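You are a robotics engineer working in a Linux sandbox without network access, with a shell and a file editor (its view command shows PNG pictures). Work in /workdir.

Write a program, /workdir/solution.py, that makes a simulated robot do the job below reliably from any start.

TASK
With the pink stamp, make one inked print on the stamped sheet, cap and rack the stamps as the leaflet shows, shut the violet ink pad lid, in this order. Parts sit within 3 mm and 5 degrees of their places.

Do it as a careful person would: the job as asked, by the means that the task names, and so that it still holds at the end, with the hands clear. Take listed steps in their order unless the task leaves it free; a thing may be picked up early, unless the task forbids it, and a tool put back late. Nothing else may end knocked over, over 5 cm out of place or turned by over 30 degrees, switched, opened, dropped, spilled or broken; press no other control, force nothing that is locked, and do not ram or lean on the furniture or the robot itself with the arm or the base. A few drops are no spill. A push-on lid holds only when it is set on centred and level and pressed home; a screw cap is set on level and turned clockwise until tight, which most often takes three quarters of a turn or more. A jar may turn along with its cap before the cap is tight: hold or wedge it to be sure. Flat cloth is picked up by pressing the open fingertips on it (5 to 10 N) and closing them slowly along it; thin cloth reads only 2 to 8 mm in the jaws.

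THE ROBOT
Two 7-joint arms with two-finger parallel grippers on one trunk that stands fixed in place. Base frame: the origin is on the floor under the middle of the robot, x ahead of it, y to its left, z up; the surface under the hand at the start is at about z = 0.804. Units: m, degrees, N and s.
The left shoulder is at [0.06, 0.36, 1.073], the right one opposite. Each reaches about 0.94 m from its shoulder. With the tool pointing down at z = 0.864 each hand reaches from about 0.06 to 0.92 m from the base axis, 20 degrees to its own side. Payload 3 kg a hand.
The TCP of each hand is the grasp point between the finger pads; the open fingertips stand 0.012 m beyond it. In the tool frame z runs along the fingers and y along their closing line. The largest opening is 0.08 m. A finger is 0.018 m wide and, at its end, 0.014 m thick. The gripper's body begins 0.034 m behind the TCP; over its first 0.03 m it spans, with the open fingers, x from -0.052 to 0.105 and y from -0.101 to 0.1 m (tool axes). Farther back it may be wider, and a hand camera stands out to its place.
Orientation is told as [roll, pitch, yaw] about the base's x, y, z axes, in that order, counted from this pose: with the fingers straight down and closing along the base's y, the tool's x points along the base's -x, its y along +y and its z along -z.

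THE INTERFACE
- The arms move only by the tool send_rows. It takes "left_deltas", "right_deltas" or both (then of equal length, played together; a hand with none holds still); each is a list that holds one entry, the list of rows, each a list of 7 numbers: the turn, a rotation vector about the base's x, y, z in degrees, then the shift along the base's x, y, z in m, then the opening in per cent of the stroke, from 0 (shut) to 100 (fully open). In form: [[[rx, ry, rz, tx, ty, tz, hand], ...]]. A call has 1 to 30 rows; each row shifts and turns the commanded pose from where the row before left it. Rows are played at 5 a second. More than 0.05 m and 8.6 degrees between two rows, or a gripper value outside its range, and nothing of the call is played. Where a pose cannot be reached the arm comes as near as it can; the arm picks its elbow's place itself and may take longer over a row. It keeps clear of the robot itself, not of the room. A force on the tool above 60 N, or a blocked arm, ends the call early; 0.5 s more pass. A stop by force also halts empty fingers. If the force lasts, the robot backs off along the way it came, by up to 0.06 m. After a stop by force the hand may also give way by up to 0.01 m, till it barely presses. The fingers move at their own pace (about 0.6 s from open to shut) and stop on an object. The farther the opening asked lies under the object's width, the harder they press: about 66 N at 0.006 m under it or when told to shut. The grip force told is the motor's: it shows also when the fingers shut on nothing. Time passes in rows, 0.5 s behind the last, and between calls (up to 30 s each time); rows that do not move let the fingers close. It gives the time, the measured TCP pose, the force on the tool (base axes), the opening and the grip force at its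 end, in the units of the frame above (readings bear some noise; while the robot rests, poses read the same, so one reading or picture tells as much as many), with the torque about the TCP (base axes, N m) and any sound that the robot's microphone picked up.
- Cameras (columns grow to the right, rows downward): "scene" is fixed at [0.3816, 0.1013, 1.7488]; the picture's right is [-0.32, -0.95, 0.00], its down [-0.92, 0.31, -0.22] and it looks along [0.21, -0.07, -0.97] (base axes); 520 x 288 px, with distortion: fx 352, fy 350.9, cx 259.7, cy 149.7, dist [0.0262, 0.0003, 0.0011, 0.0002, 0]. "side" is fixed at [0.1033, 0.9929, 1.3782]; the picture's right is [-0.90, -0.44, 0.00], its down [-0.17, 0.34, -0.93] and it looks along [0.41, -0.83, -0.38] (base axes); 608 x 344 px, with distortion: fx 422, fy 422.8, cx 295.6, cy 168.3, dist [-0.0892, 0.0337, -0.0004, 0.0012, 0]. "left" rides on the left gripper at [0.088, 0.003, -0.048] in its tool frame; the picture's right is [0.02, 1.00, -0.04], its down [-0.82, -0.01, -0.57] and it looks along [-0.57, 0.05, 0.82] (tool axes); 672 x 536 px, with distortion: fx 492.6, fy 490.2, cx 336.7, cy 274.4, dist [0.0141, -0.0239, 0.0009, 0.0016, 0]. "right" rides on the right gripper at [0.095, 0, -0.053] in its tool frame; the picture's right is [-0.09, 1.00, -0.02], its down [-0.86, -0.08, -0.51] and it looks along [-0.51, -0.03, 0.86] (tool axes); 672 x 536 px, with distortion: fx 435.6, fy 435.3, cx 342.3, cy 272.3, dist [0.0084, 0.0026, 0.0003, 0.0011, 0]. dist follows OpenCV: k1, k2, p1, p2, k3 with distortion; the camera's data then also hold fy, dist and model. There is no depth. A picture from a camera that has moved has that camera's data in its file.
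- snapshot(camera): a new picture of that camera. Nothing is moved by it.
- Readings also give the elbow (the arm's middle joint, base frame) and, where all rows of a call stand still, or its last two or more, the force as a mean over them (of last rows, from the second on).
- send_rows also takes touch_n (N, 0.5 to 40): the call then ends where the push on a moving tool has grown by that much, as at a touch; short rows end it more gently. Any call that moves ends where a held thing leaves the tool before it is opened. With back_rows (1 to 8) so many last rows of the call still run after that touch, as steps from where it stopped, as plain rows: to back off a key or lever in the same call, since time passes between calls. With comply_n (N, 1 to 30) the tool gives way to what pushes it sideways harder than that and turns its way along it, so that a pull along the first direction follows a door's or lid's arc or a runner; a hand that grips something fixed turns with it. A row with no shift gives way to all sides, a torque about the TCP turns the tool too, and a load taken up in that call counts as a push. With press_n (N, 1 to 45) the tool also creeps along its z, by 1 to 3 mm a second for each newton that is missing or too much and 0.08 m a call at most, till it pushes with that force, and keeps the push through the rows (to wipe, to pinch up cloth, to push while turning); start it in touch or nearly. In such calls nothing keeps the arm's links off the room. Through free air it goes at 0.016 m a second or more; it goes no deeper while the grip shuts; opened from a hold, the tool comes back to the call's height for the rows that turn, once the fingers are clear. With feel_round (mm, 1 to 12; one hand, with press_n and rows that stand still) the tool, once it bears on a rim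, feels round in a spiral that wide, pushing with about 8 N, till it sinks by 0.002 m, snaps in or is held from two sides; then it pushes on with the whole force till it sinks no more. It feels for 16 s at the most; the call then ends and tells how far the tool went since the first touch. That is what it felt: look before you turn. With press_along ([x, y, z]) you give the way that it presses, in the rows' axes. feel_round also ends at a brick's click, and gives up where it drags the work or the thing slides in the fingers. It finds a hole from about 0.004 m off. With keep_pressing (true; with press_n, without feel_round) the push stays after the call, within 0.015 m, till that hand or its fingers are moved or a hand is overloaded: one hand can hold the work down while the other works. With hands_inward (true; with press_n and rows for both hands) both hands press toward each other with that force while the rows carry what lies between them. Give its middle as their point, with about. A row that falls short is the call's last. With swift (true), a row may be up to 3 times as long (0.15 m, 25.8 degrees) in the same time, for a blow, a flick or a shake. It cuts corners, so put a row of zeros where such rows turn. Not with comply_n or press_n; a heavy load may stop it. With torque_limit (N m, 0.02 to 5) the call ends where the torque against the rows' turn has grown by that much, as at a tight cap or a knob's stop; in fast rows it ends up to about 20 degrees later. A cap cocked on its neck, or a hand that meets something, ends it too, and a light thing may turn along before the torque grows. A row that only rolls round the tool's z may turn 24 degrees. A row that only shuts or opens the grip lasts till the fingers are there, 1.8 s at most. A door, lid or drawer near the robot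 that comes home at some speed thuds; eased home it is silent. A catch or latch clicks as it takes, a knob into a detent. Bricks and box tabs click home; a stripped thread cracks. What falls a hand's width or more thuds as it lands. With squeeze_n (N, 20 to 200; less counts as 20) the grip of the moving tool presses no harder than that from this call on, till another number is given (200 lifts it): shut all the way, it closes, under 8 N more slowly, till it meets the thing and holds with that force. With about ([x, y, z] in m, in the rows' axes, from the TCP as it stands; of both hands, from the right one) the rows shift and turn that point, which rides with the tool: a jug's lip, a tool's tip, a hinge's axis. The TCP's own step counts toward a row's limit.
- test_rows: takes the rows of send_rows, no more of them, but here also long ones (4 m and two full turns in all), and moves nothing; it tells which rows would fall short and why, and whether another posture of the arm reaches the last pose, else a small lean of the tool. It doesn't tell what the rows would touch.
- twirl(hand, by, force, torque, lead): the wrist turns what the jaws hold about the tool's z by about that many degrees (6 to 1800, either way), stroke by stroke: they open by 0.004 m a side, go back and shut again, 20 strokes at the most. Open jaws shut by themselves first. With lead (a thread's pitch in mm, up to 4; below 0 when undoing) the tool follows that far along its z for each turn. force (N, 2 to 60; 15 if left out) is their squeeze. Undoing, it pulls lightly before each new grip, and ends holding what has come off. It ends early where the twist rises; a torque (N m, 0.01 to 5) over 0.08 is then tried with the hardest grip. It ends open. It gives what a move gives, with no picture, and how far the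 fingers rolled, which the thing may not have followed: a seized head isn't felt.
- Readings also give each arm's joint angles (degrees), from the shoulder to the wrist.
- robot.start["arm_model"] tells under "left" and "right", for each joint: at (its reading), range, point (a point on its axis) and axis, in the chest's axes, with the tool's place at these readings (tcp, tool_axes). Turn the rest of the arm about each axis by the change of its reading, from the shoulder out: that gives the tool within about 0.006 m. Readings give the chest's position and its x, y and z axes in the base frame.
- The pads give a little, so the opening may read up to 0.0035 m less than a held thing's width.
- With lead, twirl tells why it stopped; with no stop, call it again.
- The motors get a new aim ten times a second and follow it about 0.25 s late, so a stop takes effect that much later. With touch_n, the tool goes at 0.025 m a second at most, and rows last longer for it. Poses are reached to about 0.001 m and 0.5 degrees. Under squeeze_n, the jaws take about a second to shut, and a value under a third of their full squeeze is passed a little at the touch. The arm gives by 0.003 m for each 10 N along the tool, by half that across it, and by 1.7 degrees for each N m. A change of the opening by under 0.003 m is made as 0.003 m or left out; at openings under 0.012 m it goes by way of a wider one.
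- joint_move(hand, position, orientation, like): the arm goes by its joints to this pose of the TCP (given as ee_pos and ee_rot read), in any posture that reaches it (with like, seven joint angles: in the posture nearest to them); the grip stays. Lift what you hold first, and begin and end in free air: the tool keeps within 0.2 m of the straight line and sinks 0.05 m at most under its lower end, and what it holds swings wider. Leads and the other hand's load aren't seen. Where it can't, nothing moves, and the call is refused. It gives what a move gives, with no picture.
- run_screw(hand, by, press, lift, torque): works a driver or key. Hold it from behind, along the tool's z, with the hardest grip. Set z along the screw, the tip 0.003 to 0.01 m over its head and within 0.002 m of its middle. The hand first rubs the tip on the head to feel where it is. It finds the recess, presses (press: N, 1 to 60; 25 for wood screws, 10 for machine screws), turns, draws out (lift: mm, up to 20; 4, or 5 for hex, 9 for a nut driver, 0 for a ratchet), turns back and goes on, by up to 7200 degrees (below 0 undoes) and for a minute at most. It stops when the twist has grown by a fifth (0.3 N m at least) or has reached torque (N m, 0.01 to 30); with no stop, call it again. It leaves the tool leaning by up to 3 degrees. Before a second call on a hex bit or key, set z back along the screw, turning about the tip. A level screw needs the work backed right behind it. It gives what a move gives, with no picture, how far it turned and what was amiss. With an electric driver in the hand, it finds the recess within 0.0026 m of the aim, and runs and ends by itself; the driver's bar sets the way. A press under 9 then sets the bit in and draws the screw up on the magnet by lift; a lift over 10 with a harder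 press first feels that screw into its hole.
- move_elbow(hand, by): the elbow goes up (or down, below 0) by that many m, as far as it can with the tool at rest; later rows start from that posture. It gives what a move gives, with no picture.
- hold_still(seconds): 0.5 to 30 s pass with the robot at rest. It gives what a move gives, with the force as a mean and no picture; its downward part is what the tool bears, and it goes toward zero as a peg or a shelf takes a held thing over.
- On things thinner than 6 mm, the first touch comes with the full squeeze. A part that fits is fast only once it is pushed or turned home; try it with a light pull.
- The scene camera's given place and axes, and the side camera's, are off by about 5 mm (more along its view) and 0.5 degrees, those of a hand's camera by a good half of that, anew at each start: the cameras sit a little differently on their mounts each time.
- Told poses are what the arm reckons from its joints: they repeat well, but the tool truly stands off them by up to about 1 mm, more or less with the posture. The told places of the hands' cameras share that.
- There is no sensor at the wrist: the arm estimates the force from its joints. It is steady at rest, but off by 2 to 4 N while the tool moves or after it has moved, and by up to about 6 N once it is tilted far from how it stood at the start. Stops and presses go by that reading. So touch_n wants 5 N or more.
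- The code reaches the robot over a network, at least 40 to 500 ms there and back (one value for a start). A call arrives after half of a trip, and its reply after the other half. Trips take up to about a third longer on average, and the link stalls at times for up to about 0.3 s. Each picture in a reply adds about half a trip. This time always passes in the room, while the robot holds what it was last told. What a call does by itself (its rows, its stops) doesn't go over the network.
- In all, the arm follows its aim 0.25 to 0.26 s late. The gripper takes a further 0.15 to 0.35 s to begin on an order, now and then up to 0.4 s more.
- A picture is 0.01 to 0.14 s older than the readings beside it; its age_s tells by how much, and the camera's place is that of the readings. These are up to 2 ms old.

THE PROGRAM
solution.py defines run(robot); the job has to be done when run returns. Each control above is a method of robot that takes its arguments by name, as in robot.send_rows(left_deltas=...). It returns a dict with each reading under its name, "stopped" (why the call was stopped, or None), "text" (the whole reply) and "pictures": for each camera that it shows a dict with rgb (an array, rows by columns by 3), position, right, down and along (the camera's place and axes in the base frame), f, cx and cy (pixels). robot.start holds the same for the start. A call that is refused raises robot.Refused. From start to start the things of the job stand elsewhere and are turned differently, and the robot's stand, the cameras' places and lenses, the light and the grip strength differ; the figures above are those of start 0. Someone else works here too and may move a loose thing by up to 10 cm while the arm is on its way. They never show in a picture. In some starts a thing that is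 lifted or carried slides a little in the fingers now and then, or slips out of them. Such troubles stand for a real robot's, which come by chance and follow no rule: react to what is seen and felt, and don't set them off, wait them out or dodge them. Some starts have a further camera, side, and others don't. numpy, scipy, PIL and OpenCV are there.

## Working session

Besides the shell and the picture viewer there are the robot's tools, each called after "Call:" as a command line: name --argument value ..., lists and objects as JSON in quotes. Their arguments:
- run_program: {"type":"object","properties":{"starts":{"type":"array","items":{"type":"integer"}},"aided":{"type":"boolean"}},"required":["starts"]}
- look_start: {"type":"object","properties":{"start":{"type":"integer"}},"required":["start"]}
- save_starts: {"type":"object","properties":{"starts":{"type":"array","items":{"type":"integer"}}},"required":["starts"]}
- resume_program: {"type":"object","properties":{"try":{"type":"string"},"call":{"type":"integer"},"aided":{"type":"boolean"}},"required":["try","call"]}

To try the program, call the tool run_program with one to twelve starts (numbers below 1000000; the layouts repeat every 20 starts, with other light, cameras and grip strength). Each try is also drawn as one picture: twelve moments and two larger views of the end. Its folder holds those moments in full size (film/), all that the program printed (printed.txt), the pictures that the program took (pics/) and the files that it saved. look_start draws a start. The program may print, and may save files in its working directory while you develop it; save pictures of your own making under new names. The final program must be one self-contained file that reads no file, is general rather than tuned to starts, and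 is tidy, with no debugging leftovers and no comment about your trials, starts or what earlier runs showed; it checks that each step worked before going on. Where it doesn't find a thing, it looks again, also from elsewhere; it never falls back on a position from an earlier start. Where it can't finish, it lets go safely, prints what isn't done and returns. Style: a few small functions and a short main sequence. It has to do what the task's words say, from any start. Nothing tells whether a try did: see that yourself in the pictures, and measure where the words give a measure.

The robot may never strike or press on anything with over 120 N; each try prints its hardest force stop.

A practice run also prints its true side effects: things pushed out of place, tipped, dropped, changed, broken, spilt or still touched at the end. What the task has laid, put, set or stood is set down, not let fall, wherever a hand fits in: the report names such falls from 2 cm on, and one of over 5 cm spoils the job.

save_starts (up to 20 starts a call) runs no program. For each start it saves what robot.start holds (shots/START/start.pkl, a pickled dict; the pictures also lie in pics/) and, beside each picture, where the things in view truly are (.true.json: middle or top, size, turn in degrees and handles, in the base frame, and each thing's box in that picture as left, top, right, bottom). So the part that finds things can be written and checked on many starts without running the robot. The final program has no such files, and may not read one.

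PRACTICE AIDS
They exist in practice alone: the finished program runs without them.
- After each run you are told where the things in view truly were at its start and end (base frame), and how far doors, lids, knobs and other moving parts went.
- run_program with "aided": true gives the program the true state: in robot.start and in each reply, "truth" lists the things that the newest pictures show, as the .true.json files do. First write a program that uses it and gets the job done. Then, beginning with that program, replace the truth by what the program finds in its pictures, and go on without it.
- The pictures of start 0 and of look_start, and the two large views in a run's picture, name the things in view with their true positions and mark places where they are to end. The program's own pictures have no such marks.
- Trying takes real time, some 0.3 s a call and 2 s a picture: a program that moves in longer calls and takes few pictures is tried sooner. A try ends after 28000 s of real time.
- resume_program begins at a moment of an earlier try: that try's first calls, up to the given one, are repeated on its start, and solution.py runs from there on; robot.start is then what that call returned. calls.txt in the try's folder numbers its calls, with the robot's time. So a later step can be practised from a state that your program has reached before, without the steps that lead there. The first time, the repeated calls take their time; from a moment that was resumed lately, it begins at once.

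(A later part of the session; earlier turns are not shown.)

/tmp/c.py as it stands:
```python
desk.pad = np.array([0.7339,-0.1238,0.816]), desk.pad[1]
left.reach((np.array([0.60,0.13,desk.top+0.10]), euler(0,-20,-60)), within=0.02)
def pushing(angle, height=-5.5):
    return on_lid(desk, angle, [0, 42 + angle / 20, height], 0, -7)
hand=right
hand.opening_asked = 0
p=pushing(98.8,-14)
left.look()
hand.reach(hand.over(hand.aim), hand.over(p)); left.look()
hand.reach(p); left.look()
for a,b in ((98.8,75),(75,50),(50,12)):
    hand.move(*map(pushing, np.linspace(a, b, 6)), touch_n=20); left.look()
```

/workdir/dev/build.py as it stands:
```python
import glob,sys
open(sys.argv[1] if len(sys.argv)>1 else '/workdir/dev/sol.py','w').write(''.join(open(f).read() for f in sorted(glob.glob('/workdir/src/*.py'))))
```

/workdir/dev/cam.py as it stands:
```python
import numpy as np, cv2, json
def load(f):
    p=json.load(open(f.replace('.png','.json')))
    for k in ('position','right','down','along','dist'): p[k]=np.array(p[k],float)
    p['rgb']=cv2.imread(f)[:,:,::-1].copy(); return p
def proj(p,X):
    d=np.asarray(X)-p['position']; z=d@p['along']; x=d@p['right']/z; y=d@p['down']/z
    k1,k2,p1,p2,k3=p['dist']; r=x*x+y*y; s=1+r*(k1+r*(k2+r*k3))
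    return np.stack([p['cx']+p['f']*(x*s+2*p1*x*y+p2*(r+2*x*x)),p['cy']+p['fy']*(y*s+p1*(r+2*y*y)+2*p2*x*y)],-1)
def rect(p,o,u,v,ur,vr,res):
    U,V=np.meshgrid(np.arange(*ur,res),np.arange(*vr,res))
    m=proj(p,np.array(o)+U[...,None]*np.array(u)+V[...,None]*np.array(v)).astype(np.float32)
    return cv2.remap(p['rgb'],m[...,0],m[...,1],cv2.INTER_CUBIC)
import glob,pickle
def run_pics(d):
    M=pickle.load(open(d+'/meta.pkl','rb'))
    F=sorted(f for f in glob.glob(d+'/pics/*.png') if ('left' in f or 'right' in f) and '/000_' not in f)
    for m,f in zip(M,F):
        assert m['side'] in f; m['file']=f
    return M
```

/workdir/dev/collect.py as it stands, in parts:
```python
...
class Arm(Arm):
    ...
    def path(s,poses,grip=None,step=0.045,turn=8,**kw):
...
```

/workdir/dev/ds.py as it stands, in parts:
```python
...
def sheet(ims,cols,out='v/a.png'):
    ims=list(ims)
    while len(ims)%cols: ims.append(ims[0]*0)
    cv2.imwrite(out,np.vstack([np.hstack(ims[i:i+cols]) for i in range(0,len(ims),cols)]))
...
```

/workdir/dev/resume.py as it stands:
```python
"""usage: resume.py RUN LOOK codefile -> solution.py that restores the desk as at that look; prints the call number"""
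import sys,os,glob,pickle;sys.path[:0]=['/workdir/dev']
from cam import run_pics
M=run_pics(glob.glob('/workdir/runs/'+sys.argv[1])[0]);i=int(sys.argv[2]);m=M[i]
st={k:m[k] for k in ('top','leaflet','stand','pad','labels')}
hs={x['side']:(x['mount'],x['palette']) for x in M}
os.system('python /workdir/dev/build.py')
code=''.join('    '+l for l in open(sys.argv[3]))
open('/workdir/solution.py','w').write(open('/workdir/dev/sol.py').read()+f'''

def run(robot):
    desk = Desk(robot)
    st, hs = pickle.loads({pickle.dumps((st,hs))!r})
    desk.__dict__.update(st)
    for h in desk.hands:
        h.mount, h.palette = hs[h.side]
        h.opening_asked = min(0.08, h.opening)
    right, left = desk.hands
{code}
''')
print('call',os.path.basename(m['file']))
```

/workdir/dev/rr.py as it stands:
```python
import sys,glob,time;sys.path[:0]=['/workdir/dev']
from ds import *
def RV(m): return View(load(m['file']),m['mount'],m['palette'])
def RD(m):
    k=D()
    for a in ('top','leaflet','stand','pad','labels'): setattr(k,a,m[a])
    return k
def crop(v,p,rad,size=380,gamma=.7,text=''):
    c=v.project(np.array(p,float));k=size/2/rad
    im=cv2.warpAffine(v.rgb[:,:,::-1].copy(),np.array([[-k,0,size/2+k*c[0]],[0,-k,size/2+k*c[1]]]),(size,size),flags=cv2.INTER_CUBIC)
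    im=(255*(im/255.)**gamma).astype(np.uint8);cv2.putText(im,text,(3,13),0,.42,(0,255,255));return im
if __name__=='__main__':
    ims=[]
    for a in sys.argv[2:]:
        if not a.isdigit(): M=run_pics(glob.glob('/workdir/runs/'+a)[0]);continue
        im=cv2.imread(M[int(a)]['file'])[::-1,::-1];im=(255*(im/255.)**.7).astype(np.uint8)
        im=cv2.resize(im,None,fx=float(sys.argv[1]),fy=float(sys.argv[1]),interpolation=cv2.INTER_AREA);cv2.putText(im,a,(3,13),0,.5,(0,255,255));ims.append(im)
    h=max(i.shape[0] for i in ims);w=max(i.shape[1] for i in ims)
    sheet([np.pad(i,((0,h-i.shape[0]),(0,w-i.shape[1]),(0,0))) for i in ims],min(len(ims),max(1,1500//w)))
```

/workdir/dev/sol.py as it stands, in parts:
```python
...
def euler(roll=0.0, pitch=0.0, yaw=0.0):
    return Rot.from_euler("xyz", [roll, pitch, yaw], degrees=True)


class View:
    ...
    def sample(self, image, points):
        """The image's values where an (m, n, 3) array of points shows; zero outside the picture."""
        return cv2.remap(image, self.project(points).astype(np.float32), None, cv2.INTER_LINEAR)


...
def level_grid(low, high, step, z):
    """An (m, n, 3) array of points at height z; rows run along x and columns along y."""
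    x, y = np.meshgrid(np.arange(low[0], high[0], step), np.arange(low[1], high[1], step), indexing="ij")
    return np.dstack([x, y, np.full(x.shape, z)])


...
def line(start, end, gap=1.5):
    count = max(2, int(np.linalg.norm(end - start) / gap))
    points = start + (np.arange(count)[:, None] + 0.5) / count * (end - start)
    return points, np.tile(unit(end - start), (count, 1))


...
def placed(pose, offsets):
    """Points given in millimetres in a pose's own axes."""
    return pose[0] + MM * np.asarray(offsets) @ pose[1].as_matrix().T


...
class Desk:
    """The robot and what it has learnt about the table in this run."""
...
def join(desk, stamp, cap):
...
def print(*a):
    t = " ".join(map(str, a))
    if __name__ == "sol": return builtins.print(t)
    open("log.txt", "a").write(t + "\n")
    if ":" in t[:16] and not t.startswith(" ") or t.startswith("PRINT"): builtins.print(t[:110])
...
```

```bash
cd /workdir && cat > dev/stats.py <<'E'
import sys,glob,re,numpy as np
for d in sorted(sum((glob.glob('/workdir/runs/'+a) for a in sys.argv[1:]),[])):
    L=open(d+'/log.txt').read().split('\n');out=[]
    for l in L:
        if 'creep' in l: c=np.array(re.findall(r'-?\d+\.\d*',l),float)
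        if 'pushed' in l: out.append('M(%.1f %.1f)%s'%(c[0],c[2],'ok' if float(l.split()[1])>2.5 else 'X'))
        if 'lowered' in l: out.append('R(%.1f %.1f)%s'%(c[0],c[1],'ok' if float(re.findall(r'-?\d+\.\d*',l)[2])<-3 else 'X'))
        if 'snap' in l: out.append('snap%s'%re.findall(r'\[(.*?)\]',l)[1].split(',')[1])
    print(d[14:],' '.join(out))
E
python dev/stats.py '012*'; grep -h "dab" runs/012_start[024]/log.txt | tr -s ' ' | tr '\n' ';'
python - <<'E'
s=open('/workdir/dev/resume.py').read()
s=s.replace("print('call',os.path.basename(m['file']))","print('call',[l for l in open(os.path.dirname(m['file'])+'/../calls.txt') if 'snapshot' in l][i])")
s=s.replace("    desk = Desk(robot)\n","""    robot.start = dict(robot.start, **robot.hold_still(seconds=0.5))
    robot.start["pictures"] = {{s: robot.snapshot(camera=s)["pictures"][s] for s in ("left", "right")}}
    robot.start.setdefault("arm_model", {{s: {{"point": [[0.06, y, 1.073]]}} for s, y in (("left", .36), ("right", -.36))}})
    desk = Desk(robot)
""")
open('/workdir/dev/resume.py','w').write(s)
s=open('/workdir/dev/cam.py').read()
s=s.replace("    for m,f in zip(M,F):","    for m,f in zip(M,F[len(F)-len(M):] if 'tag' not in M[0] else F):")
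open('/workdir/dev/cam.py','w').write(s)
E
python dev/resume.py 012_start2 57 /tmp/c.py; ls runs/012_start2/pics | wc -l;  ls runs/012_start2/pics | sed -n 1,30p | tr '\n' ' '
```

```text
012_start0 M(-0.1 -0.1)X snap -1.4 M(-0.2 -0.1)ok R(-0.0 0.1)X R(-0.3 0.8)X R(-0.0 -0.1)ok snap -0.4 M(-0.0 -0.2)ok R(0.0 0.1)ok snap -0.8 M(-0.0 -0.3)ok R(-0.4 0.1)ok
012_start2 M(-0.2 0.2)ok snap -34.0 R(-0.2 -0.0)ok M(-0.2 0.1)ok snap 36.5 R(0.1 -0.5)ok M(-0.1 -0.5)ok snap -25.6 R(0.1 0.1)ok
012_start3 M(-0.6 -0.8)X M(-0.1 -0.7)X snap -0.1 M(-0.2 -0.1)ok R(-0.2 -0.1)ok snap -2.0 M(-0.2 -0.0)ok R(-0.1 -0.1)ok snap -2.1 M(-0.4 -0.1)ok R(0.0 0.1)ok
012_start4 M(-0.0 -0.1)ok snap -28.4 R(0.0 0.5)ok M(0.2 -0.1)X M(0.8 -0.3)X M(0.4 -0.2)ok snap 17.8 R(-0.0 0.2)ok M(-0.6 -0.2)X M(0.1 0.3)X M(0.3 -0.1)X M(-0.5 -0.1)ok snap 18.3 R(0.2 -0.2)ok
 dab 5.7 [ 0.4 -0.2 0.6]; dab 7.6 [0.6 0. 0.6]; dab 11.3 [0.7 0. 0.6]; dab 12.9 [0.8 0.1 0.6]; dab 5.3 [ 0.2 -0.2 0.1]; dab 7.4 [ 0.3 -0.2 0.1]; dab 9.4 [ 0.5 -0.2 0.1]; dab 11.5 [ 1.2 -0.2 -0. ]; dab 13.4 [ 1.4 -0.1 -0. ]; dab 5.6 [ 0.2 -0. 0.7]; dab 7.2 [0.5 0.1 0.8]; dab 8.7 [0.5 0.1 0.8]; dab 10.5 [0.4 0.1 0.7]; dab 12.0 [0.8 0.1 0.6]; dab 6.0 [-0. -0.2 0.9]; dab 7.3 [ 0.5 -0.1 0.7]; dab 8.9 [0.6 0.2 0.6]; dab 10.0 [0.6 0.2 0.5]; dab 11.5 [0.9 0.1 0.5]; dab 13.1 [1.4 0. 0.2]; dab 5.5 [1.1 0.2 0.5]; dab 7.4 [1.4 0.4 0.4]; dab 8.4 [1.6 0.4 0.4]; dab 13.0 [1.7 0.7 0.4]; dab 4.1 [ 1.2 0.2 -0.9]; dab 5.3 [ 1.3 0.1 -0.9]; dab 7.0 [ 1.3 0.1 -0.9]; dab 9.0 [ 1.4 0.1 -1. ]; dab 10.7 [ 1.6 0.2 -1. ]; dab 14.6 [ 1.8 0.2 -1. ];call 281 538.2 s snapshot

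270
000_left.json 000_left.png 000_right.json 000_right.png 000_scene.json 000_scene.png 000_side.json 000_side.png 006_right.json 006_right.png 008_right.json 008_right.png 011_right.json 011_right.png 013_right.json 013_right.png 016_right.json 016_right.png 024_left.json 024_left.png 027_left.json 027_left.png 029_left.json 029_left.png 032_left.json 032_left.png 034_left.json 034_left.png 043_left.json 043_left.png 
```

Call:
resume_program --try "runs/012_start2" --call 281

```text
start 2: the program ran to its end; ended at 556 s after 15 calls; force stops 0; side effects: the hand isn't clear of ink pad lid; picture: runs/014_start2/film.png
truly, at the start (base frame, m): pink stamp middle [0.699, -0.044, 0.822], turned -55.0 degrees; stamped sheet middle [0.795, -0.317, 0.806], its own corners [[0.675, -0.237, 0.808], [0.721, -0.445, 0.806], [0.92, -0.398, 0.809], [0.869, -0.19, 0.806]], 100% lying open; wooden stamp stand middle [0.762, 0.035, 0.818], turned -73.0 degrees; teal stamp middle [0.676, 0.09, 0.822], turned 100.0 degrees; cream stamp middle [0.683, 0.013, 0.822], turned 103.0 degrees; pink stamp cap middle [0.624, 0.044, 0.811], turned -75.0 degrees; teal stamp cap middle [0.64, -0.034, 0.811], turned -70.0 degrees; cream stamp cap middle [0.608, 0.108, 0.811], turned -82.0 degrees; violet ink pad lid middle [0.749, -0.096, 0.821], turned to 162.7 degrees (shut 0.0, open 178.0); violet ink pad middle [0.718, -0.146, 0.811], turned -32.0 degrees; blank white sheet middle [0.605, 0.329, 0.806], its own corners [[0.503, 0.406, 0.809], [0.567, 0.207, 0.809], [0.708, 0.252, 0.806], [0.643, 0.452, 0.806]], 100% lying open; red ink pad lid middle [0.754, 0.375, 0.818], turned to -0.0 degrees (shut 0.0, open 178.0); red ink pad middle [0.755, 0.374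, 0.811], turned -31.0 degrees; sponge middle [0.88, 0.334, 0.822]; stamp stand leaflet middle [0.976, -0.051, 0.938], turned -72.0 degrees; yellow slip middle [0.522, 0.545, 0.806], its own corners [[0.456, 0.607, 0.809], [0.484, 0.462, 0.806], [0.587, 0.482, 0.809], [0.559, 0.628, 0.806]], 100% lying open
truly, at the end (base frame, m): pink stamp middle [0.76, 0.085, 0.84], turned -31.0 degrees; stamped sheet middle [0.795, -0.322, 0.806], its own corners [[0.67, -0.251, 0.808], [0.729, -0.455, 0.806], [0.925, -0.395, 0.809], [0.86, -0.191, 0.806]], 100% lying open; wooden stamp stand middle [0.762, 0.035, 0.818], turned -73.0 degrees; teal stamp middle [0.774, 0.038, 0.84], turned 97.0 degrees; cream stamp middle [0.788, -0.007, 0.84], turned 101.0 degrees; pink stamp cap middle [0.76, 0.085, 0.826], turned -10.0 degrees; teal stamp cap middle [0.774, 0.038, 0.826], turned 160.0 degrees; cream stamp cap middle [0.788, -0.007, 0.826], turned -6.0 degrees; violet ink pad lid middle [0.709, -0.16, 0.845], turned to 86.5 degrees (shut 0.0, open 178.0); violet ink pad middle [0.693, -0.187, 0.811], turned -33.0 degrees; blank white sheet middle [0.605, 0.329, 0.806], its own corners [[0.503, 0.406, 0.809], [0.567, 0.207, 0.809], [0.708, 0.252, 0.806], [0.643, 0.452, 0.806]], 100% lying open; stamp stand leaflet middle [0.976, -0.051, 0.938], turned -72.0 degrees; red ink pad lid middle [0.754, 0.375, 0.818], turned to -0.0 degrees (shut 0.0, open 178.0); red ink pad middle [0.755, 0.374, 0.811], turned -31.0 degrees; sponge middle [0.88, 0.334, 0.822]; yellow slip middle [0.522, 0.545, 0.806], its own corners [[0.456, 0.607, 0.809], [0.484, 0.462, 0.806], [0.587, 0.482, 0.809], [0.559, 0.628, 0.806]], 100% lying open
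truly, parts that move: violet ink pad lid turns from 0 (shut) to 178 (open) degrees: 162.7 at the start, 86.5 to 168 on the way, 86.5 at the end; red ink pad lid turns from 0 (shut) to 178 (open) degrees: -0 at the start, -0 to -0 on the way, -0 at the end; desk lamp switch slides from 0 (shut) to 2 (open) mm: -0 at the start, -0 to -0 on the way, -0 at the end
```

```bash
cd /workdir && python dev/rr.py 0.72 014_start2 0 1 2 3 4 5; cat runs/014_start2/log.txt | cut -c1-150
```

```text
      look 0 left t 543.3
      look 1 left t 546.1
      look 2 left t 548.0
      look 3 left t 550.6
      look 4 left t 553.1
      look 5 left t 555.8
```

View /workdir/v/a.png

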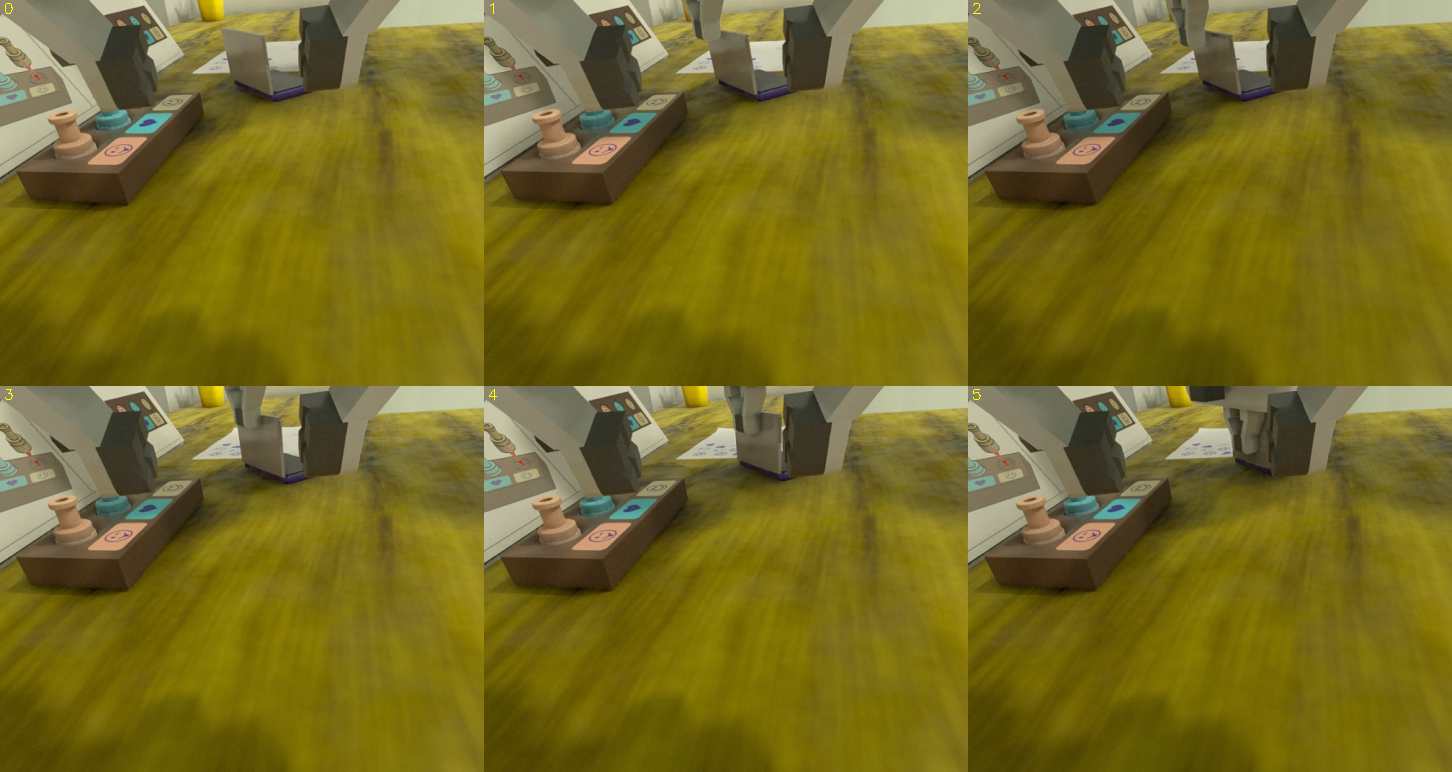

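```bash
cd /workdir && python - <<'E'
import sys;sys.path[:0]=['/workdir/dev']
from rr import *
M=run_pics('runs/012_start2');ims=[]
for i,j,a in ((52,54,163.1),(53,54,163.1),(64,66,55.7),(65,66,55.7)):
    v=RV(M[i]);pad=M[j]['pad'];lid=(pad[0],pad[1]*euler(180-a))
    for h in (0,):
        g=placed(lid,level_grid((-50,30),(50,72),1/7,h))
        im=v.sample(v.rgb[:,:,::-1].copy(),g).transpose(1,0,2).copy();im=(255*(im/255.)**.6).astype(np.uint8)
        for r in (55,60,65): cv2.line(im,(330,(r-30)*7),(370,(r-30)*7),(0,0,255))
        ims.append(im)
v=RV(M[66]);pad=M[66]['pad']
g=placed(pad,level_grid((-50,-72),(50,-30),1/7,4));im=v.sample(v.rgb[:,:,::-1].copy(),g).transpose(1,0,2)[::-1].copy();ims.append((255*(im/255.)**.6).astype(np.uint8))
sheet(ims,2)
E
```

```text
(no output)
```

View /workdir/v/a.png

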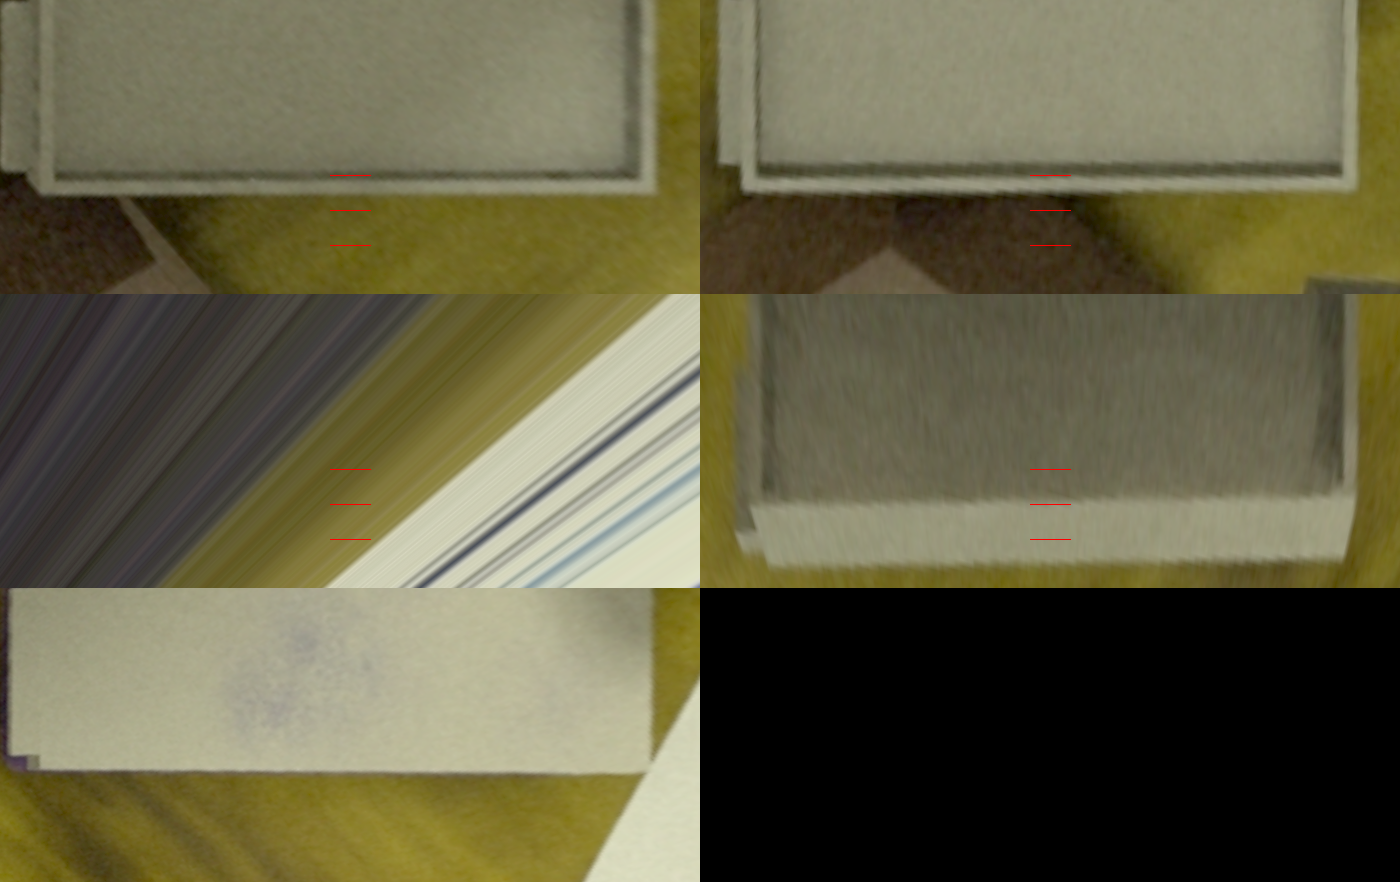

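```bash
cd /workdir && ls src dev && wc -l src/*.py && cat src/a_view.py src/b_cal.py
```

```text
dev:
build.py
cal.pkl
cam.py
collect.py
ds.py
lib0.py
mate.pkl
mont.py
prof.pkl
resume.py
rr.py
sol.py
src_v1
stats.py
sub.py
t_cal.py
t_col.py
t_edge.py
t_find.py
t_geo.py
t_geo2.py
t_mate.py
t_part.py
t_prof.py
t_prof2.py
t_x.py
x_probe.py

src:
a_view.py
b_cal.py
c_fit.py
d_find.py
e_hand.py
f_job.py
z_debug.py
   58 src/a_view.py
   81 src/b_cal.py
  141 src/c_fit.py
  249 src/d_find.py
  209 src/e_hand.py
  559 src/f_job.py
   38 src/z_debug.py
 1335 total
import itertools

import cv2
import numpy as np
from scipy.optimize import least_squares
from scipy.spatial.transform import Rotation as Rot

MM = 0.001
X, Y, Z = np.eye(3)
RANDOM = np.random.default_rng(0)
NOMINAL_TOP = 0.80                          # rough table height, only to aim the first pictures
DESK = ((0.30, -0.65), (1.00, 0.50))        # the searched area: lowest and highest x, y


def unit(v):
    return v / (np.linalg.norm(v, axis=-1, keepdims=True) + 1e-12)


def euler(roll=0.0, pitch=0.0, yaw=0.0):
    return Rot.from_euler("xyz", [roll, pitch, yaw], degrees=True)


class View:
    """A picture together with the camera that took it."""

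    def __init__(self, picture, mount=np.zeros(6), palette=None):
        self.palette = palette
        self.rgb = np.ascontiguousarray(picture["rgb"], np.uint8)
        self.lens = np.array([[picture["f"], 0, picture["cx"]],
                              [0, picture.get("fy", picture["f"]), picture["cy"]], [0, 0, 1]])
        self.dist = np.array(picture.get("dist", np.zeros(5)), float)
        self.told_pos = np.array(picture["position"], float)
        self.told_axes = np.array([picture[k] for k in ("right", "down", "along")], float).T
        self.remount(mount)

    def remount(self, mount):
        """Correct the told camera pose by a shift and a turn in the camera's own axes."""
        self.pos = self.told_pos + self.told_axes @ mount[:3]
        self.axes = self.told_axes @ Rot.from_rotvec(mount[3:]).as_matrix()

    def project(self, points):
        local = (points - self.pos) @ self.axes
        depth = np.maximum(local[..., 2], 1e-3)
        x, y = local[..., 0] / depth, local[..., 1] / depth
        k1, k2, p1, p2, k3 = self.dist
        r2 = np.minimum(x * x + y * y, 1.5)
        radial = 1 + r2 * (k1 + r2 * (k2 + r2 * k3))
        u = x * radial + 2 * p1 * x * y + p2 * (r2 + 2 * x * x)
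        v = y * radial + 2 * p2 * x * y + p1 * (r2 + 2 * y * y)
        return np.stack([u, v], -1) * np.diag(self.lens)[:2] + self.lens[:2, 2]

    def rays(self, pixels):
        flat = cv2.undistortPoints(np.array(pixels, float).reshape(-1, 1, 2), self.lens, self.dist)[:, 0]
        return unit(np.c_[flat, np.ones(len(flat))] @ self.axes.T)

    def sample(self, image, points):
        """The image's values where an (m, n, 3) array of points shows; zero outside the picture."""
        return cv2.remap(image, self.project(points).astype(np.float32), None, cv2.INTER_LINEAR)


# ---------------------------------------------------------------- camera mounts, table, leaflet

def level_grid(low, high, step, z):
    """An (m, n, 3) array of points at height z; rows run along x and columns along y."""
    x, y = np.meshgrid(np.arange(low[0], high[0], step), np.arange(low[1], high[1], step), indexing="ij")
    return np.dstack([x, y, np.full(x.shape, z)])


def features(view):
    """SIFT features of the picture and of its plan view, as camera-frame rays and descriptors."""
    sift = cv2.SIFT_create(1500, contrastThreshold=0.008, enable_precise_upscale=True)
    grey = (255 * np.sqrt(view.rgb.mean(2) / 255)).astype(np.uint8)
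    keys, described = sift.detectAndCompute(grey, None)
    step = 0.7 * MM
    plan = view.sample(grey, level_grid(*DESK, step, NOMINAL_TOP))
    inside = cv2.erode((plan > 0).astype(np.uint8), np.ones((15, 15)))
    plan_keys, plan_described = sift.detectAndCompute(plan, inside)
    spots = np.array([(*k.pt[::-1], 0) for k in plan_keys]) * step + [*DESK[0], NOMINAL_TOP]
    pixels = np.r_[[k.pt for k in keys], view.project(spots)]
    return view.rays(pixels) @ view.axes, np.r_[described, plan_described]


def crossing(a, rays_a, b, rays_b):
    """Where pairs of rays meet, by how much they miss, and the sine of their angle."""
    rays_a, rays_b, base = rays_a @ a.axes.T, rays_b @ b.axes.T, b.pos - a.pos
    normal = np.cross(rays_a, rays_b)
    sine = np.linalg.norm(normal, axis=1) + 1e-9
    reach = (np.cross(base, rays_b) * normal).sum(1) / sine ** 2
    return a.pos + rays_a * reach[:, None], normal @ base / sine, sine


def matched_rays(views):
    pairs = []
    for (a, (rays_a, keys_a)), (b, (rays_b, keys_b)) in itertools.combinations(
            [(view, features(view)) for view in views], 2):
        good = [m for m, rival in cv2.BFMatcher().knnMatch(keys_a, keys_b, k=2)
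                if m.distance < 0.78 * rival.distance]
        rays_a, rays_b = rays_a[[m.queryIdx for m in good]], rays_b[[m.trainIdx for m in good]]
        points, miss, sine = crossing(a, rays_a, b, rays_b)
        sane = (abs(miss) < 15 * MM) & (sine > 0.15) & (abs(points[:, 2] - NOMINAL_TOP - 0.05) < 0.09)
        pairs.append((a, rays_a[sane], b, rays_b[sane]))
    return pairs


def calibrate(views):
    """From one hand's pictures: the error of its camera's mount, the table's height, and 3-D points."""
    pairs = matched_rays(views)

    def triangulate(mount):
        for view in views:
            view.remount(mount)
        return [np.concatenate(column) for column in zip(*(crossing(*pair) for pair in pairs))]

    def residuals(x, flat):
        points, miss, sine = triangulate(x[:6])
        errors = np.r_[miss, flat * sine * (points[:, 2] - x[6])] / (0.7 * MM)
        return np.r_[0.4 * np.sign(errors) * np.sqrt(np.log1p(errors ** 2)), x[:3] / 0.003, x[3:6] / 0.005]

    x = least_squares(residuals, np.r_[np.zeros(6), NOMINAL_TOP], x_scale=MM, args=(0,)).x
    points, miss, _ = triangulate(x[:6])
    heights = points[(abs(miss) < MM) & (points[:, 2] < NOMINAL_TOP + 0.025), 2]
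    x[6] = np.percentile(heights, 15)
    x = least_squares(residuals, x, x_scale=MM, args=(1,)).x
    points, miss, _ = triangulate(x[:6])
    return x[:6], x[6], points[abs(miss) < MM]


def leaflet_plane(points, top):
    """The sloping face that rises behind the work, as (normal toward the robot, offset)."""
    raised = points[points[:, 2] > top + 0.032]
    best, plane = 15, (-X, -DESK[1][0])
    for trio in RANDOM.choice(raised, (600, 3)) if len(raised) > best else []:
        normal = unit(np.cross(trio[1] - trio[0], trio[2] - trio[0]))
        near = raised[abs((raised - trio[0]) @ normal) < 2 * MM]
        if abs(normal[0]) > 0.5 and len(near) > best:
            normal = np.linalg.svd(near - near.mean(0), full_matrices=False)[2][2]
            normal *= -np.sign(normal[0])
            best, plane = len(near), (normal, near.mean(0) @ normal)
    return plane
```

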